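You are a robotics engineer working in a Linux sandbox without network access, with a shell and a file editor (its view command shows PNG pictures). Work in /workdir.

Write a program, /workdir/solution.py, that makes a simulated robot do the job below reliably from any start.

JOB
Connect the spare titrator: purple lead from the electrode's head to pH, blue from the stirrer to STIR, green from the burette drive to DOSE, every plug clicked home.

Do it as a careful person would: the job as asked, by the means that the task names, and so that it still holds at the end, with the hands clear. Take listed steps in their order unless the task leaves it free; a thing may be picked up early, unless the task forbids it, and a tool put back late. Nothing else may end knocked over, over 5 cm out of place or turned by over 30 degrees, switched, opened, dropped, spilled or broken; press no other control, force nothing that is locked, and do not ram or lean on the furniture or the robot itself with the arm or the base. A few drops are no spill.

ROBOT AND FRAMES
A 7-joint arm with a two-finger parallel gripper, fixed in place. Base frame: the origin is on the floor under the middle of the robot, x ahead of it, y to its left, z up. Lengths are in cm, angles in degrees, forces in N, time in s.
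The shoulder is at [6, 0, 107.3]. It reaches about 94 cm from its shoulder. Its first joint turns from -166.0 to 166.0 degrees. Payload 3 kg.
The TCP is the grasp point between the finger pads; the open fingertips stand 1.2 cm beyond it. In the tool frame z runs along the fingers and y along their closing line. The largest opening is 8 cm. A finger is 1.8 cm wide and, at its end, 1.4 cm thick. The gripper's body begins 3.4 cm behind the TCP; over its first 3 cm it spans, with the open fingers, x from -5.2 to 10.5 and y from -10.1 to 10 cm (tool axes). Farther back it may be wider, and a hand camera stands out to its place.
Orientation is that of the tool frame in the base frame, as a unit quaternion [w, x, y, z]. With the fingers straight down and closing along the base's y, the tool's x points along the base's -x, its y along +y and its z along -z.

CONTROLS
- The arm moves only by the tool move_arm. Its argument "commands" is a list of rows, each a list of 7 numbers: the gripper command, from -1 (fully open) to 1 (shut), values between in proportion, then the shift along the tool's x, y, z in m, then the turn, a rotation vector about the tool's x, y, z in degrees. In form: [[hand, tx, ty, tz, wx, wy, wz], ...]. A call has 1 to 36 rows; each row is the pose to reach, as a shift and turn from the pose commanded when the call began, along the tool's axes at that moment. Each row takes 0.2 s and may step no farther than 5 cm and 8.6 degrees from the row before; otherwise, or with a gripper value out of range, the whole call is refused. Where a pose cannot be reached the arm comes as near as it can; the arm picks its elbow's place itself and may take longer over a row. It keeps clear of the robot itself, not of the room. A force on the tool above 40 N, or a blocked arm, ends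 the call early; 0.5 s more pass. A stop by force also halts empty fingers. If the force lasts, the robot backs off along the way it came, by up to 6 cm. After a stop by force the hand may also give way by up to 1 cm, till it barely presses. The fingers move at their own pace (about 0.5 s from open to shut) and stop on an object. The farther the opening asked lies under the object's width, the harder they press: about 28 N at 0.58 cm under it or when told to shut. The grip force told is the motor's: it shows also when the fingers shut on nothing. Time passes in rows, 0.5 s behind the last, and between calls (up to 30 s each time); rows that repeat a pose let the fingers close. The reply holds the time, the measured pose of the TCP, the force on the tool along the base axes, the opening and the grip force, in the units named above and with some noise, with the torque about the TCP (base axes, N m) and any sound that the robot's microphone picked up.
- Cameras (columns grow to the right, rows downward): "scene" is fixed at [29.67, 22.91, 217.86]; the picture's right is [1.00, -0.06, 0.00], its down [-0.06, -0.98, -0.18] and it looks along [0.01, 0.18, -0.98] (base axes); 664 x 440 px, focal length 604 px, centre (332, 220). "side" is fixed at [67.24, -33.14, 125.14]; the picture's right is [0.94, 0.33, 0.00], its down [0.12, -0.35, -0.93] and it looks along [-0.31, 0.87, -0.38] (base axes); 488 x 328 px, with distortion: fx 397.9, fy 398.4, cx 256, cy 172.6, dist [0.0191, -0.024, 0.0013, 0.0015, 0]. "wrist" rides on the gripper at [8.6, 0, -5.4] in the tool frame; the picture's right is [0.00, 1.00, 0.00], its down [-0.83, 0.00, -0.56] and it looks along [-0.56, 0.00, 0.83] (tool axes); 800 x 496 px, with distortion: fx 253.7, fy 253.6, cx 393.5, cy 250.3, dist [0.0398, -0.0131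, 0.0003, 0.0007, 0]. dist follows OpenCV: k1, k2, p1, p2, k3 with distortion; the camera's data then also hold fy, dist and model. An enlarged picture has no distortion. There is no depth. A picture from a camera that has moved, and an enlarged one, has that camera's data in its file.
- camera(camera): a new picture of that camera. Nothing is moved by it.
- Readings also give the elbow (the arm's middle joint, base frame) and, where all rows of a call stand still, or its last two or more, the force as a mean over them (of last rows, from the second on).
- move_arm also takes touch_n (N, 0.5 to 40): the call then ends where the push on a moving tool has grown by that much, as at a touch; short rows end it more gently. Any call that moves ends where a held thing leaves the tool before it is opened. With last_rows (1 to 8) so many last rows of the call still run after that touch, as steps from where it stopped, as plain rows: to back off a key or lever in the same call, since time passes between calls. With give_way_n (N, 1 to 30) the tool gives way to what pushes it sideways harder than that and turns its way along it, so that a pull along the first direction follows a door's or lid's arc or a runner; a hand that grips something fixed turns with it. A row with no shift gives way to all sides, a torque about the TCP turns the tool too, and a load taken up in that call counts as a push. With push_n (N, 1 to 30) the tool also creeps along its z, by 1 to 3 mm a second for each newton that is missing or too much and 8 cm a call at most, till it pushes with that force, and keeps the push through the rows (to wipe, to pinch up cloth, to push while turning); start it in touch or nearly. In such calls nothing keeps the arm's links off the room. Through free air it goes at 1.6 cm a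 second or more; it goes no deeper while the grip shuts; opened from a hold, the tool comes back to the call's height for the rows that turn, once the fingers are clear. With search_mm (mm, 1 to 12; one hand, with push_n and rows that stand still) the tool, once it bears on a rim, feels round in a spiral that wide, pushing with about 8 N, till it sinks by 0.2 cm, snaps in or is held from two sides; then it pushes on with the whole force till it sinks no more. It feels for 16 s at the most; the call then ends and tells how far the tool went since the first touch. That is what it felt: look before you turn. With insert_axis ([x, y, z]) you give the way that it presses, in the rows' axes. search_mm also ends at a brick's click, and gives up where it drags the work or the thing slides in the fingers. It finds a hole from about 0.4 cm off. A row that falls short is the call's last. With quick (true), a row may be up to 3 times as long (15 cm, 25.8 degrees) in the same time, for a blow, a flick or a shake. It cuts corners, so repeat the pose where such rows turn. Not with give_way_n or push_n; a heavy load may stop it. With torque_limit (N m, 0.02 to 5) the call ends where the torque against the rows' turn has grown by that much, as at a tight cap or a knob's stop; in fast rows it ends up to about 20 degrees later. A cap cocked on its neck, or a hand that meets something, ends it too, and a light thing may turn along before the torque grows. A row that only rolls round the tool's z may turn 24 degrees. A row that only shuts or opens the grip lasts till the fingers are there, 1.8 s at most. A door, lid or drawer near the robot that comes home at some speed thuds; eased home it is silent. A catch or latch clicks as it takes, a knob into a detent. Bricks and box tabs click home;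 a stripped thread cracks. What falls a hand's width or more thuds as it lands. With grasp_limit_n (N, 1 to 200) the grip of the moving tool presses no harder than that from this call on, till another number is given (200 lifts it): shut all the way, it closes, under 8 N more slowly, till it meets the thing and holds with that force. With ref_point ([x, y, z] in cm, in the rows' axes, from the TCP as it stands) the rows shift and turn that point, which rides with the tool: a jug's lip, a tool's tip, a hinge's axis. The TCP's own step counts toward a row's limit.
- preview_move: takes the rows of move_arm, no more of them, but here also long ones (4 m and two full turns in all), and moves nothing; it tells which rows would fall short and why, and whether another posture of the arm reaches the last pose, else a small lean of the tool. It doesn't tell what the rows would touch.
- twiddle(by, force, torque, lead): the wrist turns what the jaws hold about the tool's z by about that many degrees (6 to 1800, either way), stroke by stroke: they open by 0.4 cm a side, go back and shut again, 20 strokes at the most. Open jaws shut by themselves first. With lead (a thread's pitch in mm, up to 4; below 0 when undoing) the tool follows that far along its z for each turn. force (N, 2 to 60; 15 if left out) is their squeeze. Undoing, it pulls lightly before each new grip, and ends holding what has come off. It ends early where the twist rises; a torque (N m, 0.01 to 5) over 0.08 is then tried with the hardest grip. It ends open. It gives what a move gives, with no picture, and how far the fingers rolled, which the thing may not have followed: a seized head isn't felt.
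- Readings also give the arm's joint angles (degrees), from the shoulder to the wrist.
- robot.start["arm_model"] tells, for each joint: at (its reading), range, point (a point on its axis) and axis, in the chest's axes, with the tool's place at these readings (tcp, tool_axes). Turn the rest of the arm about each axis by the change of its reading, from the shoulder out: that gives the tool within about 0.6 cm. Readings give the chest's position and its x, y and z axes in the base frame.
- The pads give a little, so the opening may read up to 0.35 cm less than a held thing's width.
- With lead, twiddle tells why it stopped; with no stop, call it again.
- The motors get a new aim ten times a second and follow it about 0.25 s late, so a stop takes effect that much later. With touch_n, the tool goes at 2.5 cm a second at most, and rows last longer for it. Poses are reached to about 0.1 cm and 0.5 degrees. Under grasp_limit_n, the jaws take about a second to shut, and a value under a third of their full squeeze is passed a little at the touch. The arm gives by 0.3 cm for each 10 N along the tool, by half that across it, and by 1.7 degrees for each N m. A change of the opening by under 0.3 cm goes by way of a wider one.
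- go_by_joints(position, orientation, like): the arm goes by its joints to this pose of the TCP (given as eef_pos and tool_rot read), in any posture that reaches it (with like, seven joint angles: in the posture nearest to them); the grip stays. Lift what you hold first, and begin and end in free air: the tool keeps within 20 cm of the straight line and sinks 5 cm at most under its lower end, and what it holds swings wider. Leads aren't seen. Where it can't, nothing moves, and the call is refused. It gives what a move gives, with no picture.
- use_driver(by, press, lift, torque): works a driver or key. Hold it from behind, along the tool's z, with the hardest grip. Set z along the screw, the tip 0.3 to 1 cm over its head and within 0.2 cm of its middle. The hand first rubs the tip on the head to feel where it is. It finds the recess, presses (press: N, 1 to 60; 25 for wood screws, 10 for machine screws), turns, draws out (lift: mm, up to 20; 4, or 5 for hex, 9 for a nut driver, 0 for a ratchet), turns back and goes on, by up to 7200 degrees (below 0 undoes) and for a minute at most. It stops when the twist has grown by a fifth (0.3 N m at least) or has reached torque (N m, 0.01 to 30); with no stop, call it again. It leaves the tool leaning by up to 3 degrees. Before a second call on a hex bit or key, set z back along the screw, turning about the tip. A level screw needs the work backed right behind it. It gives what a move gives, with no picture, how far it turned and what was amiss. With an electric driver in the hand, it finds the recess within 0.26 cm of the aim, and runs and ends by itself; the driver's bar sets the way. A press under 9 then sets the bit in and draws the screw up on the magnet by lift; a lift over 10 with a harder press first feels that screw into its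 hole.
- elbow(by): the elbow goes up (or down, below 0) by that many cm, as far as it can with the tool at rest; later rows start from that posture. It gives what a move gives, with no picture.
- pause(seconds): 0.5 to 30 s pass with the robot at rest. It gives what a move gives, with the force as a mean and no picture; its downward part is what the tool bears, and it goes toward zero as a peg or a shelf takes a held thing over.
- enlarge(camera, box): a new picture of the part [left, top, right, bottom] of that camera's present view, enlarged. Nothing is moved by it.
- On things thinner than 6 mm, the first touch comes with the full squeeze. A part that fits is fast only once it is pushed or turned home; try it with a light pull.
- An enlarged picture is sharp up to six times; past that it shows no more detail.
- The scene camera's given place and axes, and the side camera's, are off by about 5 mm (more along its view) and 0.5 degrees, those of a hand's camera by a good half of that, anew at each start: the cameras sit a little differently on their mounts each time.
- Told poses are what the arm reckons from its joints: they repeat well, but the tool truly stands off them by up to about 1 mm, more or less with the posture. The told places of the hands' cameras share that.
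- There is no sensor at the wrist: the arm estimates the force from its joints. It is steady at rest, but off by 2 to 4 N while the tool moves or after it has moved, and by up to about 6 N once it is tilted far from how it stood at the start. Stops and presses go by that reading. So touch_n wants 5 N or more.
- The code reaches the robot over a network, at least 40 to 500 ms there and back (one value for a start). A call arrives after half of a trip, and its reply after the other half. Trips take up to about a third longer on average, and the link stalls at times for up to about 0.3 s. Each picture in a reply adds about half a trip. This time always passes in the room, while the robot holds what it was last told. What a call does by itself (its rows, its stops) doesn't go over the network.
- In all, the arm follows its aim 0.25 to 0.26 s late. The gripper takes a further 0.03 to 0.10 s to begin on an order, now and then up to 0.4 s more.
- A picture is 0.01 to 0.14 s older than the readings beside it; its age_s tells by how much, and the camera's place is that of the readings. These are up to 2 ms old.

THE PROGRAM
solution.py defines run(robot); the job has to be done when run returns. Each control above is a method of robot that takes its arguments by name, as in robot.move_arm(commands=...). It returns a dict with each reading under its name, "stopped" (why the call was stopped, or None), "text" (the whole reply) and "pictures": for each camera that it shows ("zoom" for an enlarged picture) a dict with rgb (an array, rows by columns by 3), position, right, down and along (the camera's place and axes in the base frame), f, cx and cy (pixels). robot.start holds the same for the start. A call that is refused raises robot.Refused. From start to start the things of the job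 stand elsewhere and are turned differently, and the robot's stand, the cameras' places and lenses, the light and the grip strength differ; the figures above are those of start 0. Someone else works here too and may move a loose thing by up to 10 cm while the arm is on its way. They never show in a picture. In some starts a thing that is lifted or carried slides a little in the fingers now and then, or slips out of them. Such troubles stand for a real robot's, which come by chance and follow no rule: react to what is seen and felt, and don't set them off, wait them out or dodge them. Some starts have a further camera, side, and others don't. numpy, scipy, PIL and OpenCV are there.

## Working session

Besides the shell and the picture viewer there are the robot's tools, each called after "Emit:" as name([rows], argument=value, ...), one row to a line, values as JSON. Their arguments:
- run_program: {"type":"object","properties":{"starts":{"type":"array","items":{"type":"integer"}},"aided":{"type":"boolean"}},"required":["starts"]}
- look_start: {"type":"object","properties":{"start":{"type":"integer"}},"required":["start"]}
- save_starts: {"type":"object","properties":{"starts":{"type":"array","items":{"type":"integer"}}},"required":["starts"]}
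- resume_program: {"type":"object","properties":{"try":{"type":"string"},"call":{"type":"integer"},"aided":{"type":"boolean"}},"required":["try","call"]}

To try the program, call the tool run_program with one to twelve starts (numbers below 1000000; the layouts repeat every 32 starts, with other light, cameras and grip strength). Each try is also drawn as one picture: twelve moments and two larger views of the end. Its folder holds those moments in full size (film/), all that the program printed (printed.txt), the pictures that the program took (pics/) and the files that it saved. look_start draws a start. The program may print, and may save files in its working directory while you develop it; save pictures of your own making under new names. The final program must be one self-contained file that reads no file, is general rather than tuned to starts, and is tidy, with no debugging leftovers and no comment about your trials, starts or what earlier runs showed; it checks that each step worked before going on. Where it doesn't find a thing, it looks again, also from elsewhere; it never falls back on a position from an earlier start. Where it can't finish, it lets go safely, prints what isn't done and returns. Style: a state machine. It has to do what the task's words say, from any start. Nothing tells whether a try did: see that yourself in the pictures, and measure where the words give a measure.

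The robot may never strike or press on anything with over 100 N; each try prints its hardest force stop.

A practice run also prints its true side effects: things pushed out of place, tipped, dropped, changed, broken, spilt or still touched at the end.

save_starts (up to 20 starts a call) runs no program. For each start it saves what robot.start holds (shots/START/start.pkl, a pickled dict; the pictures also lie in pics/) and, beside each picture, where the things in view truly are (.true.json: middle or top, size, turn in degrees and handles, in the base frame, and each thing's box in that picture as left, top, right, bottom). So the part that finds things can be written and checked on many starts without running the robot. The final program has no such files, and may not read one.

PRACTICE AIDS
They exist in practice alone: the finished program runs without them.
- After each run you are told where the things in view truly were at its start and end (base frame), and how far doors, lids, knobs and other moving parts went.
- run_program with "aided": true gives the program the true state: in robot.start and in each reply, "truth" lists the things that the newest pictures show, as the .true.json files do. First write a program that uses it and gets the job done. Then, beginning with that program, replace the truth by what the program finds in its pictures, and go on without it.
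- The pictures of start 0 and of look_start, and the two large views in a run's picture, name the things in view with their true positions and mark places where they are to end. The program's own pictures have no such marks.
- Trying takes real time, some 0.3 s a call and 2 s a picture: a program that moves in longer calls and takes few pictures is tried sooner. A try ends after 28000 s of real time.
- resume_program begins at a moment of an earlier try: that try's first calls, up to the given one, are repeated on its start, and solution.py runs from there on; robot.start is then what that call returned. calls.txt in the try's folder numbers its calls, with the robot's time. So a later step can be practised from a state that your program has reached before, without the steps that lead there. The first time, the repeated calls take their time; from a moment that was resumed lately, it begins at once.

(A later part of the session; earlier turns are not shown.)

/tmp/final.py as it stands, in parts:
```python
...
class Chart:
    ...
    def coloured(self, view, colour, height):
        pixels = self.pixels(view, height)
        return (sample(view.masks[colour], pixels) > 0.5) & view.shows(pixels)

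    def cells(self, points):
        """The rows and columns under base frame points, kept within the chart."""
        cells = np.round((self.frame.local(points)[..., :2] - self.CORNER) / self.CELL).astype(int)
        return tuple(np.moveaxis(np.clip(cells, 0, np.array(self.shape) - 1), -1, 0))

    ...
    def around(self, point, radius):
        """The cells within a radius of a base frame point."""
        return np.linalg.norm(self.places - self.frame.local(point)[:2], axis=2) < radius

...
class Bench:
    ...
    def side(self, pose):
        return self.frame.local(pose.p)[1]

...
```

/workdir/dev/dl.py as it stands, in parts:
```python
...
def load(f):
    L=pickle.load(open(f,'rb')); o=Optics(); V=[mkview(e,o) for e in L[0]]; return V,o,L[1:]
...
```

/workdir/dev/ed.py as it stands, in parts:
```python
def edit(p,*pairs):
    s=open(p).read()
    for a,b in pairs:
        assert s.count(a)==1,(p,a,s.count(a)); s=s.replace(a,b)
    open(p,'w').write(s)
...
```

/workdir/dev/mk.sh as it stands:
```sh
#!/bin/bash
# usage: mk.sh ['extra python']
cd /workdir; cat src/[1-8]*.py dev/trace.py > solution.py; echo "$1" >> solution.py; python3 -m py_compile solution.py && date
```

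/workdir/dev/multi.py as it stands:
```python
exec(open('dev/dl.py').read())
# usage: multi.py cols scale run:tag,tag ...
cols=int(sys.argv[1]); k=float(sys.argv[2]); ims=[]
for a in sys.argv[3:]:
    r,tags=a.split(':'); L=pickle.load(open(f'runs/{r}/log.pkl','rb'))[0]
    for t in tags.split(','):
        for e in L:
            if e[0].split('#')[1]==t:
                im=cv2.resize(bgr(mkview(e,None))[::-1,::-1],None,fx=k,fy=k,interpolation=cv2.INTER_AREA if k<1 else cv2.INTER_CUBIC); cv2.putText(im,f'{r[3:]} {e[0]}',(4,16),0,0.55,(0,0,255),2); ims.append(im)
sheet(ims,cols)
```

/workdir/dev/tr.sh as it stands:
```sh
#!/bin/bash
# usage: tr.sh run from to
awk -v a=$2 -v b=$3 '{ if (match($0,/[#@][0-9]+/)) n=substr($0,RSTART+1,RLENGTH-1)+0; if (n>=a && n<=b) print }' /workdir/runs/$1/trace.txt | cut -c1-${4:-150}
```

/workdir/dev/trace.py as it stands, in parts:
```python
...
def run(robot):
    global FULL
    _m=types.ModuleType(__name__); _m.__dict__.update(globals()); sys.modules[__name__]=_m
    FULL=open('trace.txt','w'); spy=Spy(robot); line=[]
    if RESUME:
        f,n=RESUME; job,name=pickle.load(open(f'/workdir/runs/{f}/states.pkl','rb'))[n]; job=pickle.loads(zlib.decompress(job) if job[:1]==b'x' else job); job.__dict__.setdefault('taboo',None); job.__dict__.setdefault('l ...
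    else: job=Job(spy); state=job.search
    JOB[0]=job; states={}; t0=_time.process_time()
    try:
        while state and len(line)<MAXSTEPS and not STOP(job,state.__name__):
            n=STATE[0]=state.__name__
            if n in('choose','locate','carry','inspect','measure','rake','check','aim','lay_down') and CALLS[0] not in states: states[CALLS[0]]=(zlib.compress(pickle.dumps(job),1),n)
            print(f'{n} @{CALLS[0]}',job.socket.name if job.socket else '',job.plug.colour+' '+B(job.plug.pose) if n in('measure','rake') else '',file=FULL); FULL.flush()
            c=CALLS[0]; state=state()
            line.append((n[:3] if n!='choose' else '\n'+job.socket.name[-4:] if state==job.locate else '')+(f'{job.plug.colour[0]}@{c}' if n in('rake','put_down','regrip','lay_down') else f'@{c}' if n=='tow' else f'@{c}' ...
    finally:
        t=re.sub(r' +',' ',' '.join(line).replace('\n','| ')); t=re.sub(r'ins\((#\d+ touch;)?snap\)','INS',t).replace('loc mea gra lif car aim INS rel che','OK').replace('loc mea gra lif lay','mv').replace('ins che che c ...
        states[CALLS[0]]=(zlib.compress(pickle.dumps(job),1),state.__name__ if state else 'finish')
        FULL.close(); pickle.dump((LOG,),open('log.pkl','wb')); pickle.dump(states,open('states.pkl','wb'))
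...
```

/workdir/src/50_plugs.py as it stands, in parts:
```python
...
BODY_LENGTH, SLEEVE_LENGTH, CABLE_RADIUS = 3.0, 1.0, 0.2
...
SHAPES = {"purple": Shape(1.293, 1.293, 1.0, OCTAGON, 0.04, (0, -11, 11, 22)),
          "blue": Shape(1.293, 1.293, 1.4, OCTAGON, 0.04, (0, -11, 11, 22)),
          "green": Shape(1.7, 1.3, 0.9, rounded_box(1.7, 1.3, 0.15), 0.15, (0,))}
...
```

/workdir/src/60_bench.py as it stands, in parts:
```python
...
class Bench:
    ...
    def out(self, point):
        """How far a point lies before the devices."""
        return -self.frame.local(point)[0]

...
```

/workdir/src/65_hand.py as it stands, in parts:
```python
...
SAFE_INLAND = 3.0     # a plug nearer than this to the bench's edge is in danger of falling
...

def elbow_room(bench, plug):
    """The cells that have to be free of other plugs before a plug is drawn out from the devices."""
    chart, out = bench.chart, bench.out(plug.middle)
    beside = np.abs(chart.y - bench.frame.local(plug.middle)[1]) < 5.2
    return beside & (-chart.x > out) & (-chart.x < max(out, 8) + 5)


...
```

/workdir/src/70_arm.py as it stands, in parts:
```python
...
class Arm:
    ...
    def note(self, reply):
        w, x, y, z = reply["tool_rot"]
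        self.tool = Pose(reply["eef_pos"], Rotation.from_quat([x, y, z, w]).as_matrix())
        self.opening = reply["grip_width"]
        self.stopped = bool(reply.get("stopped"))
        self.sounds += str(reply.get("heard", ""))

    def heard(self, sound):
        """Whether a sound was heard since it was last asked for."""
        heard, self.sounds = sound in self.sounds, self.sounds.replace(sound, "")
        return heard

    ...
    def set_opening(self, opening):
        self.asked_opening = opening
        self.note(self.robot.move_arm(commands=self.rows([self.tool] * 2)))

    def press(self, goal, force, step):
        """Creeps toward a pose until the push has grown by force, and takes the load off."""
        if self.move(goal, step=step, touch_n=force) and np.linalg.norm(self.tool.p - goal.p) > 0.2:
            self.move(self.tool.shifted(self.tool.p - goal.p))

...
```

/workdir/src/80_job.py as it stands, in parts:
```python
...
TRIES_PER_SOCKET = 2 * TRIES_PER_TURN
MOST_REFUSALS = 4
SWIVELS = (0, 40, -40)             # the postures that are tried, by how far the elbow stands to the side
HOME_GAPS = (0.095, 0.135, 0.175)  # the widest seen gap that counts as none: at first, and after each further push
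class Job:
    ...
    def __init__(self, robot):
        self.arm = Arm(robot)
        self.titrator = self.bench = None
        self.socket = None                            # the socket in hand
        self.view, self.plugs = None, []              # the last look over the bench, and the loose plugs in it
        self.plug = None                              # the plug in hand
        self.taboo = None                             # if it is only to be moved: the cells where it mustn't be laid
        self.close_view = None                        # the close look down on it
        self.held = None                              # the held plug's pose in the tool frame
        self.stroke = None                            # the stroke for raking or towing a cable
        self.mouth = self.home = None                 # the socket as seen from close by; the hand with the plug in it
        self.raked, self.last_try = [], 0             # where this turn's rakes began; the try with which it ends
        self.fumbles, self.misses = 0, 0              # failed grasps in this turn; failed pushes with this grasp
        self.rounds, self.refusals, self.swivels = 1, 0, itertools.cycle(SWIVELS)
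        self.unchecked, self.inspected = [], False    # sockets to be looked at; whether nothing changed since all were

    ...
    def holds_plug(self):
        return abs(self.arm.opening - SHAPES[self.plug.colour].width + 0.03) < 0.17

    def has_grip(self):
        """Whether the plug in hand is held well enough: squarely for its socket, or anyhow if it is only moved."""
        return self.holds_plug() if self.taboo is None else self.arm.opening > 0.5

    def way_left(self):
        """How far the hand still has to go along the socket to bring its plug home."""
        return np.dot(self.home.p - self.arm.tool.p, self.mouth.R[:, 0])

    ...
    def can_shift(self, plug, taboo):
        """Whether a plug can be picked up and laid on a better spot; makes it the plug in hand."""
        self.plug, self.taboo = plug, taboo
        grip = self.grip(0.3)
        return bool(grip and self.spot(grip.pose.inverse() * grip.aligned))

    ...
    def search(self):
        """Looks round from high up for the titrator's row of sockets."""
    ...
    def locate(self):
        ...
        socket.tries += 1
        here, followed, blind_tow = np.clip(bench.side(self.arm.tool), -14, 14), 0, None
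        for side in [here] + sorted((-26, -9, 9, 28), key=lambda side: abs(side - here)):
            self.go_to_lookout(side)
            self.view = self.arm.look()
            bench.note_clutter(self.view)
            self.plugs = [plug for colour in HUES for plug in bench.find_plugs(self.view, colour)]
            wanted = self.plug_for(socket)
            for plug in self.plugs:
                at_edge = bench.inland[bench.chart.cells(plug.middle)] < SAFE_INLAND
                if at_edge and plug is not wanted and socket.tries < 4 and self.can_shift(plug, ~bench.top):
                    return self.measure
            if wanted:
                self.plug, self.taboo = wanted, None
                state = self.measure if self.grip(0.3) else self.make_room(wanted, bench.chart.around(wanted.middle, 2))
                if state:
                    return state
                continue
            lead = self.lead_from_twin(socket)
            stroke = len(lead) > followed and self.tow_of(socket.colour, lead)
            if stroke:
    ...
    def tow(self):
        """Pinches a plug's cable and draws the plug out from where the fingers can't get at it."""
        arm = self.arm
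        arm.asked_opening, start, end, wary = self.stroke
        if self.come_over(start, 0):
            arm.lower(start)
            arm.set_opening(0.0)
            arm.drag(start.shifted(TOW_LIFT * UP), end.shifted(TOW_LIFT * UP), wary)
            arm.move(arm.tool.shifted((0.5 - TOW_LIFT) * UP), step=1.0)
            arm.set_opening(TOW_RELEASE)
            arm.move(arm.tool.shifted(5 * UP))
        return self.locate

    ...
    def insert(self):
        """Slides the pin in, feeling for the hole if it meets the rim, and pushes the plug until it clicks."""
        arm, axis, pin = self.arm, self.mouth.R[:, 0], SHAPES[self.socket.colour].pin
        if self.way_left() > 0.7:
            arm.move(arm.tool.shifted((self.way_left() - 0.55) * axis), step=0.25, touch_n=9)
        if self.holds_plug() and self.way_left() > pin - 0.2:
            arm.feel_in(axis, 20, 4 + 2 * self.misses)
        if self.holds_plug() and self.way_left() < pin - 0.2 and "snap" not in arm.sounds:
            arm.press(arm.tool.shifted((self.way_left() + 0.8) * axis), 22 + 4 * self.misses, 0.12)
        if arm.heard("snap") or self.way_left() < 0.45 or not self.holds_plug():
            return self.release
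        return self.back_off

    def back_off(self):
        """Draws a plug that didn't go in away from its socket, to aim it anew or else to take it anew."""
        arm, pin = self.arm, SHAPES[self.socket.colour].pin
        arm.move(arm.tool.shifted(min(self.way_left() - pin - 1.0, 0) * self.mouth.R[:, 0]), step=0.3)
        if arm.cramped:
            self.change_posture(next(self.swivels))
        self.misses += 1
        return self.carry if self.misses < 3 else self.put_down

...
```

```bash
cd /workdir && python3 - <<'E'
import glob,re
n=0; ns=0
for f in sorted(glob.glob('runs/0[2-4]*/trace.txt')):
    L=open(f).read().split('\n')
    for i,l in enumerate(L):
        if l.startswith('insert @'):
            j=i+1
            while j<len(L) and L[j].startswith(' '): j+=1
            if j>=len(L): continue
            body=L[i+1:j]; n+=1
            if any('snap' in b for b in body): ns+=1; continue
            prev=[x for x in L[:i] if x and not x.startswith(' ')][-1].split()[0]
            nxt=L[j].split()[0] if L[j] else ''
            seat=[x.strip()[16:60] for x in L[j:j+25] if 'fit_seated' in x][:2]
            print(f.split('/')[1], l[7:24], 'from',prev,'->',nxt, seat if nxt=='release' else '')
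print(n,ns)
E
```

```text
021_start10 @245 the burette  from regrip -> release ['green [0.02, -0.01, -0.01] [3.1, -0.2, 0.6]']
021_start2 @47 the electrode from aim -> carry 
021_start2 @54 the electrode from aim -> carry 
021_start7 @114 the stirrer  from aim -> carry 
021_start7 @121 the stirrer  from aim -> release ['blue NONE', 'blue NONE']
021_start7 @302 STIR  from regrip -> release ['blue [-0.04, -0.01, 0.01] [-3.7, 0.8, 0.7]', 'green [-0.07, -0.01, -0.02] [3.1, 0.1, 0.8]']
024_start31 @134 STIR  from aim -> release ['blue [-0.48, -0.01, 0.0] [6.1, -0.5, -0.4]', 'blue [-0.48, 0.03, 0.0] [-10.1, -0.5, -0.5]']
027_start40 @196 pH  from regrip -> release ['purple [0.02, -0.01, 0.01] [-4.6, 0.5, 0.1]', 'green [-0.09, -0.01, -0.01] [2.8, 0.4, 0.9]']
027_start43 @225 the electrod from regrip -> release ['purple NONE', 'purple [-0.04, 0.0, 0.01] [-15.8, 1.9, -0.3]']
030_start60 @219 DOSE  from regrip -> release ['green [-0.15, 0.02, 0.0] [2.7, 0.3, 0.8]', 'green [-0.05, 0.03, -0.03] [-1.7, -1.2, -0.4']
031_start72 @214 pH  from regrip -> release ['purple [-0.04, -0.01, -0.01] [-3.8, 0.8, 0.4', 'green [-0.08, -0.01, -0.01] [2.1, 0.4, 0.2]']
031_start75 @194 pH  from regrip -> release ['purple [0.0, 0.0, -0.0] [14.1, 0.1, -1.3]', 'green [-0.0, -0.01, -0.01] [1.7, 0.3, 0.0]']
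036_start85 @233 pH  from regrip -> release ['purple [-0.04, -0.02, -0.01] [4.3, -0.9, 1.4', 'green [-0.05, -0.0, -0.02] [1.8, 0.5, 0.1]']
037_start85 @284 DOSE  from regrip -> release ['green [-0.13, -0.01, -0.01] [2.7, 0.8, 0.7]', 'green [-0.12, 0.0, -0.01] [-2.7, -0.4, -0.8]']
037_start85 @296 DOSE  from regrip -> release ['green [-0.11, -0.01, -0.01] [2.5, -0.0, 0.2]', 'green [-0.07, 0.0, -0.02] [1.9, 0.1, -0.1]']
037_start85 @320 pH  from regrip -> release ['purple [-0.06, -0.01, -0.01] [3.8, -0.8, 0.6', 'green [-0.08, 0.0, -0.01] [1.6, -0.1, -0.0]']
039_start88 @169 the stirrer  from regrip -> release ['blue [0.01, 0.01, 0.0] [1.9, 0.4, -0.3]', 'green [-0.05, -0.0, -0.02] [2.1, 0.2, -0.7]']
039_start91 @204 the stirrer  from regrip -> release ['blue [0.01, 0.01, -0.0] [-1.2, -0.1, -0.3]', 'green [-0.09, 0.0, -0.01] [1.5, 0.0, -0.1]']
043_start104 @292 STIR  from aim -> release ['purple [-0.09, -0.0, 0.02] [-1.3, 0.9, -1.0]', 'purple [-0.03, -0.0, 0.0] [5.7, 0.4, -0.2]']
043_start104 @328 STIR  from aim -> release ['blue NONE', 'blue NONE']
045_start136 @197 pH  from regrip -> release ['purple [0.01, -0.01, 0.0] [3.4, 0.5, -0.1]', 'blue [-0.0, 0.02, 0.01] [-23.6, 0.2, 0.2]']
048_start125 @80 the electrode from aim -> release ['purple NONE', 'purple NONE']
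048_start125 @166 the electrod from aim -> back_off 
048_start126 @89 the electrode from regrip -> release ['purple [-0.08, -0.01, 0.01] [21.8, 0.1, 0.4]']
714 690
```

```bash
cd /workdir && python3 - <<'E'
import glob,re,numpy as np,collections
R=collections.defaultdict(list)
pat=re.compile(r'u(-?[\d.]+) v(-?[\d.]+) z(-?[\d.]+) h\S+ F \[(-?\d+), (-?\d+), (-?\d+)\]')
for f in sorted(glob.glob('runs/03[5-9]*/trace.txt')+glob.glob('runs/04*/trace.txt')):
    L=open(f).read().split('\n')
    for i,l in enumerate(L):
        if l.startswith('insert @') and pat.search(L[i-1]) and 'fit' not in L[i-1] and any('refit' in x for x in L[i-3:i]):
            j=i+1
            while j<len(L) and L[j].startswith(' '): j+=1
            body=L[i+1:j]; name=l.split(' ',2)[2].strip()
            if not body: continue
            a=np.array(pat.search(L[i-1]).groups(),float); b=np.array(pat.search(body[0]).groups(),float)
            pin={'pH':1,"the electrode's head":1,'the stirrer':1.4,'STIR':1.4}.get(name,.9)
            k=2 if 'head' in name else 1
            left=pin+.35-(a[k]-b[k]); F=b[5] if k==2 else -b[3]
            R[name].append((round(left,2),F,'snap' in ' '.join(body),len(body),f.split('/')[1],l.split()[1]))
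for n,v in R.items():
    x=np.array([r[0] for r in v]); print(n,len(v),np.percentile(x,[0,5,25,50,75,95,100]).round(2))
    print('   ',[r for r in sorted(v)[-6:]])
E
```

```text
pH 48 [0.47 0.5  0.57 0.61 0.67 0.73 0.74]
    [(np.float64(0.7), np.float64(4.0), True, 3, '045_start114', '@36'), (np.float64(0.71), np.float64(2.0), True, 2, '039_start94', '@50'), (np.float64(0.72), np.float64(3.0), True, 3, '047_start118', '@36'), (np.float64(0.74), np.float64(-0.0), True, 3, '048_start129', '@44'), (np.float64(0.74), np.float64(3.0), True, 2, '039_start96', '@65'), (np.float64(0.74), np.float64(4.0), True, 3, '047_start168', '@29')]
the electrode's head 50 [0.53 0.55 0.62 0.66 0.7  0.77 0.78]
    [(np.float64(0.76), np.float64(2.0), True, 3, '039_start88', '@63'), (np.float64(0.76), np.float64(2.0), True, 3, '040_start101', '@101'), (np.float64(0.77), np.float64(4.0), True, 3, '040_start102', '@70'), (np.float64(0.77), np.float64(7.0), False, 2, '048_start125', '@166'), (np.float64(0.78), np.float64(-1.0), True, 3, '035_start86', '@71'), (np.float64(0.78), np.float64(5.0), False, 2, '048_start125', '@80')]
the stirrer 53 [0.5  0.53 0.6  0.66 0.69 0.76 1.28]
    [(np.float64(0.75), np.float64(5.0), True, 2, '047_start117', '@123'), (np.float64(0.76), np.float64(2.0), True, 2, '035_start80', '@122'), (np.float64(0.76), np.float64(2.0), True, 2, '040_start103', '@106'), (np.float64(0.76), np.float64(3.0), True, 3, '035_start79', '@109'), (np.float64(0.81), np.float64(2.0), True, 2, '048_start124', '@92'), (np.float64(1.28), np.float64(2.0), True, 2, '035_start86', '@92')]
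STIR 55 [0.51 0.52 0.6  0.64 0.68 0.78 1.11]
    [(np.float64(0.74), np.float64(3.0), True, 2, '037_start85', '@212'), (np.float64(0.75), np.float64(3.0), True, 2, '045_start108', '@138'), (np.float64(0.77), np.float64(3.0), True, 3, '045_start136', '@139'), (np.float64(0.79), np.float64(3.0), False, 2, '043_start104', '@328'), (np.float64(0.88), np.float64(-2.0), False, 3, '043_start104', '@292'), (np.float64(1.11), np.float64(-0.0), True, 2, '047_start115', '@159')]
the burette drive 51 [0.46 0.51 0.55 0.59 0.63 0.68 0.7 ]
    [(np.float64(0.67), np.float64(3.0), True, 3, '040_start106', '@139'), (np.float64(0.67), np.float64(5.0), True, 2, '048_start123', '@168'), (np.float64(0.68), np.float64(2.0), True, 3, '039_start87', '@176'), (np.float64(0.68), np.float64(3.0), True, 3, '046_start136', '@151'), (np.float64(0.7), np.float64(2.0), True, 3, '045_start113', '@179'), (np.float64(0.7), np.float64(2.0), True, 3, '047_start168', '@172')]
DOSE 53 [0.42 0.48 0.54 0.57 0.63 0.7  0.74]
    [(np.float64(0.69), np.float64(3.0), True, 2, '035_start83', '@171'), (np.float64(0.7), np.float64(3.0), True, 2, '046_start136', '@232'), (np.float64(0.7), np.float64(3.0), True, 3, '047_start120', '@149'), (np.float64(0.7), np.float64(5.0), True, 3, '048_start122', '@183'), (np.float64(0.73), np.float64(3.0), True, 2, '048_start126', '@172'), (np.float64(0.74), np.float64(2.0), True, 2, '035_start82', '@158')]
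```

```bash
cd /workdir && cat dev/ed.py && python3 - <<'E'
import sys; sys.path.insert(0,'dev')
from ed import *
edit('src/70_arm.py',
('''    def press(self, goal, force, step):''','''    def shut_slowly(self, width):
        """Shuts the fingers on a thing of this width, in small steps until they are nearly there."""
        rows = []
        for self.asked_opening in (*np.arange(self.opening - 0.35, width + 0.3, -0.35), 0.0, 0.0):
            rows += self.rows([self.tool])
        self.note(self.robot.move_arm(commands=rows))

    def press(self, goal, force, step):'''))
edit('src/80_job.py',
('''        arm.set_opening(0.0)
        if not self.has_grip():
            return self.fumble
        crosswise''','''        arm.shut_slowly(SHAPES[plug.colour].width)
        if not self.has_grip():
            return self.fumble
        crosswise'''),
('''        if arm.heard("snap") or self.way_left() < 0.45 or not self.holds_plug():
            return self.release
''','''        perhaps_home = self.way_left() < 0.45 and (self.socket.pushes or self.misses == MOST_MISSES)
        if arm.heard("snap") or perhaps_home or not self.holds_plug():
            return self.release
'''),
('''self.carry if self.misses < 3 else''','''self.carry if self.misses <= MOST_MISSES else'''),
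('''MOST_REFUSALS = 4
''','''MOST_MISSES, MOST_RESCUES, MOST_REFUSALS = 2, 6, 4
'''))
E
dev/mk.sh "RESUME=('048_start125',136); MAXSTEPS=4"
```

```text
def edit(p,*pairs):
    s=open(p).read()
    for a,b in pairs:
        assert s.count(a)==1,(p,a,s.count(a)); s=s.replace(a,b)
    open(p,'w').write(s)
def cut(p,a,b,new):
    s=open(p).read(); i=s.index(a); j=s.index(b,i) if b else len(s); open(p,'w').write(s[:i]+new+s[j:])
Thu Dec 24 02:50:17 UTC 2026
```

Emit:
resume_program(try="048_start125", call=136)

```text
start 125: the program ran to its end; ended at 237 s after 10 calls; force stops 0; side effects: leads purplea is still touched; picture: runs/052_start125/film.png
truly, at the start (base frame, cm): green lead middle [24.6, 37.0, 74.3]; green plug middle [7.5, 51.6, 74.6], turned 49.0 degrees; green plug middle [41.5, 22.2, 74.6], turned -131.0 degrees; blue lead middle [16.4, 52.6, 74.3]; blue plug middle [-1.3, 66.5, 74.7], turned 51.0 degrees; blue plug middle [32.9, 37.6, 74.7], turned -143.0 degrees; purple lead middle [25.9, 46.2, 74.4]; purple plug middle [6.6, 59.2, 74.7], turned 78.0 degrees; purple plug middle [44.1, 30.3, 74.7], turned -125.0 degrees; head thumb nut middle [-6.2, 70.9, 74.8], turned -45.0 degrees; square titrant bottle middle [0.6, 76.2, 78.4], turned -45.0 degrees; head thumb nut middle [-10.4, 75.2, 74.8], turned -45.0 degrees
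truly, at the end (base frame, cm): green lead middle [24.1, 36.5, 74.3]; green plug middle [6.1, 49.9, 74.6], turned 50.0 degrees; green plug middle [41.5, 22.2, 74.6], turned -130.0 degrees; blue lead middle [14.8, 52.5, 75.4]; blue plug middle [-2.4, 67.0, 74.7], turned 54.0 degrees; blue plug middle [28.4, 35.1, 74.8], turned -167.0 degrees; purple lead middle [14.5, 51.6, 76.1]; purple plug middle [7.2, 66.4, 76.8], turned -104.0 degrees; purple plug middle [30.2, 52.9, 79.0], turned -45.0 degrees; square titrant bottle middle [0.6, 76.2, 78.4], turned -45.0 degrees; head thumb nut middle [-6.2, 70.9, 74.8], turned -45.0 degrees; vent filter middle [6.3, 82.9, 76.8], turned -45.0 degrees; head thumb nut middle [-10.4, 75.2, 74.8], turned -45.0 degrees; valve lever middle [2.4, 85.3, 76.3], turned -45.0 degrees; green hose union middle [0.1, 89.2, 77.0], turned -45.0 degrees; union holder middle [0.1, 89.2, 75.1], turned -45.0 degrees
loc mea gra(#145 the held thing left the tool; the commanded pose is now the me) lif cpu 2 MB 195 plugged [1, 0, 0, 0, 0, 0]
```

```bash
cd /workdir && cp old/src_047/70_arm.py src/70_arm.py && python3 - <<'E'
import sys; sys.path.insert(0,'dev')
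from ed import *
edit('src/80_job.py',('''arm.shut_slowly(SHAPES[plug.colour].width)''','''arm.set_opening(0.0)'''))
E
cat > dev/t_edge.py <<'E'
import sys,glob,pickle,zlib,types,numpy as np,warnings
src=''.join(open(f).read() for f in sorted(glob.glob('/workdir/src/[1-8]*.py')))+open('/workdir/dev/trace.py').read()
m=types.ModuleType('<run_path>'); sys.modules['<run_path>']=m; exec(src,m.__dict__)
for run in sys.argv[1:]:
    S=pickle.load(open(f'{run}/states.pkl','rb')); out=[]; last=None
    for n,(b,name) in sorted(S.items()):
        if name not in('measure','rake'): continue
        j=pickle.loads(zlib.decompress(b)); bench=j.bench; ch=bench.chart
        for p in j.plugs:
            inl=bench.inland[ch.cells(p.middle)]
            if inl<4.3 and p.colour!=j.socket.colour:
                near=any((ch.coloured(j.view,c,.2)&ch.around(p.middle,3.5)).sum()>10 for c in m.HUES if c!=p.colour)
                out.append(f"{n}{p.colour[0]}{bench.side(p.pose):.0f}:{inl:.1f}{'*' if near else ''}")
    print(run[5:],' '.join(out))
E
python3 -W ignore dev/t_edge.py runs/039_* runs/040_* runs/045_* runs/047_* runs/048_* 2>&1 | tail -45
```

```text
039_start87 
039_start88 17g18:3.9 36g18:3.9 51g18:3.8* 73g18:3.8 93g18:3.8*
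039_start89 21g-28:3.2 36g-28:3.2 60g-28:3.2 75g-28:3.4 101g-28:3.2 123g-28:3.4 150g-28:3.2 165g-28:3.2
039_start90 
039_start91 17b31:2.1
039_start94 
039_start95 
039_start96 
040_start100 
040_start101 17b-18:3.1 24b-18:3.1 39b-17:2.9
040_start102 
040_start103 17g20:3.8 24g20:3.8 39g20:3.8 58g20:3.8 80g20:3.6 95g20:3.6 114g20:3.6 121g20:3.6* 128g20:3.6*
040_start104 17g-26:3.1 37g-26:3.1 52g-26:3.2 74g-26:3.2 82g-26:3.2 90g-26:3.1 98g-26:3.1 106g-26:3.1 114g-26:3.2 121g-26:3.2 136g-26:3.2 156g-26:3.2 171g-26:3.2
040_start105 
040_start106 17g17:3.8 33g17:3.8 33g-31:4.2* 52g17:3.8 52g-31:4.2 68g17:3.8 90g17:3.8 109g17:3.6*
040_start107 17g24:3.8 24g24:3.8 44g24:3.8 59g24:3.8 81g24:3.8 88g24:1.8
045_start108 
045_start109 17b34:3.6 75b34:3.6
045_start110 17g18:3.5 17g-29:3.8 37g18:3.4* 37g-29:3.8 58g18:3.4* 58g-29:3.8 84g18:3.4* 105g18:3.4*
045_start111 17g-24:2.9
045_start112 
045_start113 
045_start114 17g-27:3.1 17g21:3.5 24g-27:3.1 24g21:3.5 45g21:3.4 45g-27:3.1 60g21:3.2* 60g-27:3.1 83g21:3.2 83g-27:3.1 90g21:3.2 90g-27:3.1 105g21:3.2 105g-27:3.1 126g21:3.2* 126g-27:3.1
045_start136 17g-26:3.2 38g-26:3.2 53g-27:3.4 76g-27:3.2
047_start115 17g-27:3.5 17g21:3.4 32g21:3.4 32g-27:3.5 39g21:3.4 39g-27:3.5 54g21:3.4 54g-27:3.4 74g-27:3.4 74g21:3.2 97g21:3.4 97g-27:3.5 104g21:3.4 104g-27:3.5 111g21:3.4 111g-27:3.5 126g21:3.4 126g-27:3.5 147g21:3.4
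047_start116 17g-26:2.6
047_start117 17g21:3.6 24g21:3.6 44g21:3.6* 59g21:2.8
047_start118 17g23:3.5 24g23:3.5 45g23:3.5 58g23:3.5 73g23:3.5 96g23:3.5 116g23:3.5 123g23:3.5
047_start119 
047_start120 17g18:3.9 37g18:3.9 52g18:3.8* 75g18:3.8 96g18:3.6*
047_start121 21g-28:3.2 36g-28:3.2 57g-28:3.2 130g-28:3.2 145g-28:3.2
047_start168 17g-26:3.4 38g-26:3.4 56g-26:3.4 79g-26:3.2 86g-26:3.2 93g-26:3.2 100g-26:3.2 118g-26:3.4 139g-26:3.2
048_start122 
048_start123 17b31:2.1
048_start124 
048_start125 17g22:2.9 138g22:3.8*
048_start126 
048_start127 
048_start128 
048_start129 
```

```bash
cd /workdir && python3 - <<'E'
import sys; sys.path.insert(0,'dev')
from ed import *
edit('src/65_hand.py',
('''def elbow_room(bench, plug):''','''def may_fall(bench, view, plug, colour):
    """Whether a plug is too near the edge. It needs more room where the lead of this colour can shove it."""
    chart = bench.chart
    touched = colour != plug.colour and chart.coloured(view, colour, CABLE_RADIUS)[chart.around(plug.middle, 3.5)].any()
    return bench.inland[chart.cells(plug.middle)] < SAFE_INLAND + 1.2 * touched


def elbow_room(bench, plug):'''))
edit('src/80_job.py',
('''            for plug in self.plugs:
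                at_edge = bench.inland[bench.chart.cells(plug.middle)] < SAFE_INLAND
                if at_edge and plug is not wanted and socket.tries < 4 and self.can_shift(plug, ~bench.top):
                    return self.measure
''','''            for plug in self.plugs if self.rescues < MOST_RESCUES else []:
                at_edge = plug is not wanted and may_fall(bench, self.view, plug, socket.colour)
                if at_edge and self.can_shift(plug, ~bench.top):
                    self.rescues, socket.tries = self.rescues + 1, socket.tries - 1
                    return self.measure
'''),
('''        self.rounds, self.refusals, self.swivels = 1, 0, itertools.cycle(SWIVELS)
''','''        self.rescues = 0                              # how often a plug was to be taken from the bench's edge
        self.rounds, self.refusals, self.swivels = 1, 0, itertools.cycle(SWIVELS)
'''))
edit('dev/trace.py',("job.__dict__.setdefault('taboo',None);","job.__dict__.setdefault('taboo',None); job.__dict__.setdefault('rescues',0);"))
edit('dev/t_edge.py',("if inl<4.3 and p.colour!=j.socket.colour:","if inl>=3 and p.colour!=j.socket.colour and m.may_fall(bench,j.view,p,j.socket.colour):"),("    print(run[5:],' '.join(out))","    if out: print(run[5:],' '.join(out))"))
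E
python3 -W ignore dev/t_edge.py runs/039_* runs/040_* runs/045_* runs/047_* runs/048_* 2>&1 | tail -45; dev/mk.sh "RESUME=('048_start125',136); STOP=lambda j,n: j.bench.sockets[1].plugged and n=='locate'"
```

```text
039_start88 51g18:3.8* 93g18:3.8*
040_start103 114g20:3.6 121g20:3.6* 128g20:3.6*
040_start106 109g17:3.6*
045_start110 84g18:3.4* 105g18:3.4*
045_start114 60g21:3.2* 126g21:3.2*
047_start117 44g21:3.6*
047_start120 52g18:3.8* 96g18:3.6*
048_start125 138g22:3.8*
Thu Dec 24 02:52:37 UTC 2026
```

Emit:
resume_program(try="048_start125", call=136)

```text
start 125: the program ran to its end; ended at 314 s after 53 calls; force stops 0; side effects: leads greena on the floor; leads greenb on the floor; picture: runs/053_start125/film.png
truly, at the start (base frame, cm): green lead middle [24.6, 37.0, 74.3]; green plug middle [7.5, 51.6, 74.6], turned 49.0 degrees; green plug middle [41.5, 22.2, 74.6], turned -131.0 degrees; blue lead middle [16.4, 52.6, 74.3]; blue plug middle [-1.3, 66.5, 74.7], turned 51.0 degrees; blue plug middle [32.9, 37.6, 74.7], turned -143.0 degrees; purple lead middle [25.9, 46.2, 74.4]; purple plug middle [6.6, 59.2, 74.7], turned 78.0 degrees; purple plug middle [44.1, 30.3, 74.7], turned -125.0 degrees; head thumb nut middle [-6.2, 70.9, 74.8], turned -45.0 degrees; square titrant bottle middle [0.6, 76.2, 78.4], turned -45.0 degrees; head thumb nut middle [-10.4, 75.2, 74.8], turned -45.0 degrees
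truly, at the end (base frame, cm): green lead middle [36.7, 9.0, 0.3]; green plug middle [44.2, -9.7, 0.6], turned -178.0 degrees; green plug middle [18.6, 17.9, 0.6], turned 80.0 degrees; blue lead middle [15.9, 54.3, 75.3]; blue plug middle [-2.4, 66.7, 74.7], turned 58.0 degrees; blue plug middle [28.2, 36.5, 74.8], turned -164.0 degrees; purple lead middle [22.6, 59.8, 85.1]; purple plug middle [22.8, 70.2, 94.5], turned -91.0 degrees; purple plug middle [30.2, 52.9, 79.0], turned -45.0 degrees; square titrant bottle middle [0.6, 76.2, 78.4], turned -45.0 degrees; head thumb nut middle [-6.2, 70.9, 74.8], turned -45.0 degrees; vent filter middle [6.3, 82.9, 76.8], turned -45.0 degrees; valve lever middle [2.4, 85.3, 76.3], turned -45.0 degrees; head thumb nut middle [-10.4, 75.2, 74.8], turned -45.0 degrees; green hose union middle [0.1, 89.2, 77.0], turned -45.0 degrees; union holder middle [0.1, 89.2, 75.1], turned -45.0 degrees
mvg@146 mvp@161(thud, thud) loc | head@166 OK | rrer@189 cpu 8 MB 209 plugged [1, 1, 0, 0, 0, 0]
```

```bash
cd /workdir && dev/tr.sh 053_start125 136 170 120; python3 -W ignore dev/multi.py 2 0.9 053_start125:138,153,168; ls runs/053_start125/film
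```

```text
locate @136 the electrode's head 
   #137 t222 move 8 u14.03 v10.02 z27.09 h-0 F [1, 1, -1] w 7.56 [104, 4, -27, 124, 3, 53, 31]   
measure @138 the electrode's head green u21.74 v17.46 z0.65 h86
   #139 t227 move 13 u20.14 v17.49 z19.60 h87 F [-1, 1, 2] w 2.27 [110, 6, -23, 134, 10, 36, -52]   
     fit_lying_plug u21.84 v17.37 z0.65 h86 dip -0.0 seen 0.96
grasp @140 the electrode's head 
   #141 t229 move 4 u20.25 v18.55 z4.21 h86 F [0, 1, 0] w 2.27 [98, 27, -6, 134, 40, 14, -77]   
     fit_lying_plug u21.87 v17.42 z0.61 h86 dip -1.4 seen 0.84
   #143 t231 move 1 u20.21 v17.54 z2.95 h87 F [0, 1, 1] w 2.27 [96, 30, -5, 132, 40, 14, -79]   
   #144 t233 move 7 u20.12 v17.53 z1.73 h86 F [1, 1, 2] w 2.27 [95, 31, -4, 132, 41, 12, -79]   
   #145 t234 move 2 u20.15 v17.52 z1.75 h86 F [1, 0, 1] w 1.62 [95, 31, -4, 132, 41, 12, -79]   
lift @145 the electrode's head 
   #146 t235 move 2 u20.13 v17.55 z3.71 h86 F [-1, 1, -1] w 1.62 [97, 28, -6, 133, 39, 14, -77]   
lay_down @146 the electrode's head 
     plan_spot green u21.87 v17.42 z0.61 h86 -> u21.87 v16.42 z0.65 h86
   #147 t237 move 2 u20.12 v16.51 z3.76 h86 F [-1, -1, 1] w 1.62 [96, 29, -6, 132, 38, 15, -77]   
   #148 t238 move 1 u20.15 v16.53 z3.10 h86 F [0, 0, 1] w 1.62 [95, 30, -5, 131, 38, 14, -78]   
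   #149 t240 move 7 u20.22 v16.46 z1.84 h86 F [-1, 2, 0] w 1.62 [94, 32, -4, 130, 39, 13, -78]   
   #150 t241 move 2 u20.22 v16.46 z1.86 h86 F [-1, 1, 1] w 3.2 [94, 32, -4, 130, 39, 13, -78]   
   #151 t243 move 4 u20.13 v16.48 z6.93 h86 F [0, 3, 1] w 3.2 [99, 24, -10, 133, 35, 18, -74]   
locate @151 the electrode's head 
   #152 t247 move 16 u14.04 v10.07 z27.02 h-0 F [-1, 2, 0] w 3.2 [96, 4, -19, 124, 1, 52, 32]   
measure @153 the electrode's head purple u31.89 v10.09 z0.65 h178
   #154 t252 move 17 u31.82 v8.63 z19.57 h123 F [1, 0, 0] w 5.4 [88, 29, 2, 99, 5, 51, -83]   
     fit_lying_plug u32.03 v10.13 z0.65 h178 dip -0.0 seen 0.94
grasp @155 the electrode's head 
   #156 t254 move 4 u32.09 v9.49 z4.24 h123 F [1, 1, 1] w 5.4 [85, 43, 5, 100, 11, 35, -89]   
     fit_lying_plug u32.03 v10.14 z0.64 h178 dip -0.1 seen 0.75
   #158 t256 move 1 u31.91 v8.48 z2.88 h123 F [0, 0, 1] w 5.4 [84, 46, 5, 98, 11, 35, -90]   
   #159 t258 move 7 u31.90 v8.41 z1.69 h123 F [0, 1, 0] w 5.4 [85, 48, 4, 97, 12, 34, -90]   
   #160 t260 move 2 u31.91 v8.40 z1.69 h123 F [0, 1, 0] w 1.22 [85, 48, 4, 97, 12, 34, -90]   
lift @160 the electrode's head 
   #161 t261 move 2 u31.91 v8.41 z3.68 h123 F [-1, 1, 0] w 1.22 [85, 45, 4, 98, 12, 36, -90]   
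lay_down @161 the electrode's head 
     plan_spot purple u32.03 v10.14 z0.64 h178 -> u33.47 v13.58 z0.65 h87
   #162 t263 move 6 u30.93 v13.70 z3.76 h88 F [2, 1, 0] w 1.22 [96, 38, -3, 113, 22, 23, -59]   
   #163 t264 move 1 u31.02 v13.60 z2.97 h87 F [0, 1, 0] w 1.22 [95, 39, -2, 113, 22, 22, -59] thud, thud  
   #164 t266 move 7 u31.03 v13.70 z1.91 h87 F [0, 2, 3] w 1.22 [96, 41, -2, 112, 22, 20, -58]   
   #165 t268 move 2 u31.01 v13.73 z1.81 h87 F [1, 1, 1] w 2.84 [96, 41, -2, 112, 22, 20, -58]   
   #166 t269 move 4 u30.95 v13.73 z6.78 h87 F [2, 1, 1] w 2.84 [96, 34, -4, 115, 20, 24, -56]   
locate @166 the electrode's head 
choose @166 the electrode's head 
locate @166 the electrode's head 
   #167 t273 move 16 u14.12 v9.95 z27.10 h-0 F [0, 0, -1] w 2.84 [97, 4, -20, 123, 2, 53, 31]   
measure @168 the electrode's head purple u33.13 v15.69 z0.64 h128
   #169 t278 move 17 u31.91 v14.80 z19.67 h129 F [-1, -1, 1] w 1.94 [97, 22, -5, 110, 9, 48, -87]   
     fit_lying_plug u33.27 v15.64 z0.66 h129 dip -0.0 seen 0.92
grasp @170 the electrode's head 
00_219s.png
01_231s.png
02_231s.png
03_247s.png
04_260s.png
05_260s.png
06_278s.png
07_278s.png
08_295s.png
09_312s.png
10_312s.png
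11_314s.png
```

View /workdir/view/a.png

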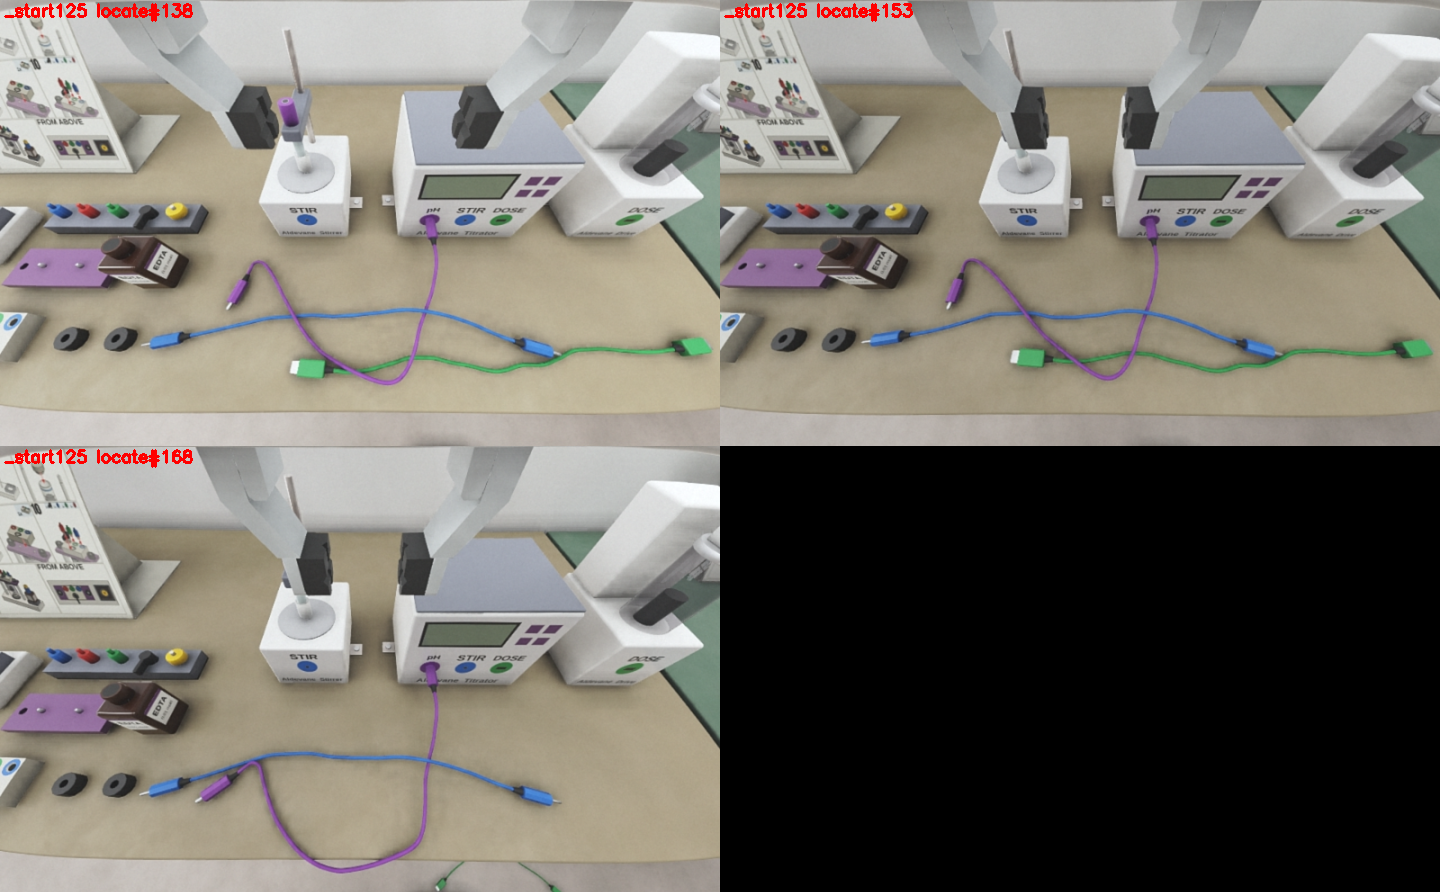

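```bash
cd /workdir && cp old/src_047/65_hand.py src/65_hand.py && python3 - <<'E'
import sys; sys.path.insert(0,'dev')
from ed import *
edit('src/80_job.py',
('''                at_edge = plug is not wanted and may_fall(bench, self.view, plug, socket.colour)
                if at_edge and self.can_shift(plug, ~bench.top):
''','''                at_edge = bench.inland[bench.chart.cells(plug.middle)] < SAFE_INLAND
                if at_edge and plug is not wanted and self.can_shift(plug, ~bench.top):
'''))
E
diff old/src_047/80_job.py src/80_job.py; dev/mk.sh "RESUME=('048_start125',77)"
```

```text
7c7
< MOST_REFUSALS = 4
---
> MOST_MISSES, MOST_RESCUES, MOST_REFUSALS = 2, 6, 4
27a28
>         self.rescues = 0                              # how often a plug was to be taken from the bench's edge
238c239
<             for plug in self.plugs:
---
>             for plug in self.plugs if self.rescues < MOST_RESCUES else []:
240c241,242
<                 if at_edge and plug is not wanted and socket.tries < 4 and self.can_shift(plug, ~bench.top):
---
>                 if at_edge and plug is not wanted and self.can_shift(plug, ~bench.top):
>                     self.rescues, socket.tries = self.rescues + 1, socket.tries - 1
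398c400,401
<         if arm.heard("snap") or self.way_left() < 0.45 or not self.holds_plug():
---
>         perhaps_home = self.way_left() < 0.45 and (self.socket.pushes or self.misses == MOST_MISSES)
>         if arm.heard("snap") or perhaps_home or not self.holds_plug():
409c412
<         return self.carry if self.misses < 3 else self.put_down
---
>         return self.carry if self.misses <= MOST_MISSES else self.put_down
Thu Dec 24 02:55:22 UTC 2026
```

Emit:
resume_program(try="048_start125", call=77)

```text
start 125: the program ran to its end; ended at 297 s after 114 calls; force stops 0; side effects: none; picture: runs/054_start125/film.png
truly, at the start (base frame, cm): green lead middle [24.6, 37.0, 74.3]; green plug middle [7.5, 51.6, 74.6], turned 49.0 degrees; green plug middle [41.5, 22.2, 74.6], turned -131.0 degrees; blue lead middle [16.4, 52.6, 74.3]; blue plug middle [-1.3, 66.5, 74.7], turned 51.0 degrees; blue plug middle [32.9, 37.6, 74.7], turned -143.0 degrees; purple lead middle [25.9, 46.2, 74.4]; purple plug middle [6.6, 59.2, 74.7], turned 78.0 degrees; purple plug middle [44.1, 30.3, 74.7], turned -125.0 degrees; head thumb nut middle [-6.2, 70.9, 74.8], turned -45.0 degrees; square titrant bottle middle [0.6, 76.2, 78.4], turned -45.0 degrees; head thumb nut middle [-10.4, 75.2, 74.8], turned -45.0 degrees
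truly, at the end (base frame, cm): green lead middle [35.6, 31.5, 76.5]; green plug middle [37.3, 45.8, 79.0], turned -45.0 degrees; green plug middle [49.7, 33.4, 79.0], turned -45.0 degrees; blue lead middle [19.7, 52.8, 77.1]; blue plug middle [18.0, 65.4, 79.0], turned -45.0 degrees; blue plug middle [33.9, 49.5, 79.0], turned 135.0 degrees; purple lead middle [22.9, 61.1, 84.9]; purple plug middle [22.8, 70.2, 94.5], turned -36.0 degrees; purple plug middle [30.2, 52.9, 79.0], turned -45.0 degrees; green case middle [56.8, 10.1, 74.8], turned -51.0 degrees; tin middle [62.8, 16.1, 74.8], turned -30.0 degrees
truly, parts that move: mailer left inner wall turns from 90 (shut) to 0 (open) degrees: 0 at the start, 0 to 0 on the way, 0 at the end; mailer left wall top turns from 90 (shut) to 0 (open) degrees: 0 at the start, 0 to 0 on the way, 0 at the end; mailer left outer wall turns from 90 (shut) to 0 (open) degrees: 0 at the start, 0 to 0 on the way, 0 at the end; mailer left front ear turns from 90 (shut) to 0 (open) degrees: -0 at the start, -0 to -0 on the way, -0 at the end; mailer left back ear turns from 90 (shut) to 0 (open) degrees: 0 at the start, 0 to 0 on the way, 0 at the end
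aim ins(#82 touch) bac car aim INS rel che | rrer@95 OK | STIR@116 OK | rive@137 OK | DOSE@158 OK END cpu 10 MB 239 plugged [1, 1, 1, 1, 1, 1]
```

```bash
cd /workdir && rm -rf old/src_054 && cp -r src old/src_054 && dev/mk.sh
```

```text
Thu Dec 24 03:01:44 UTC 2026
```

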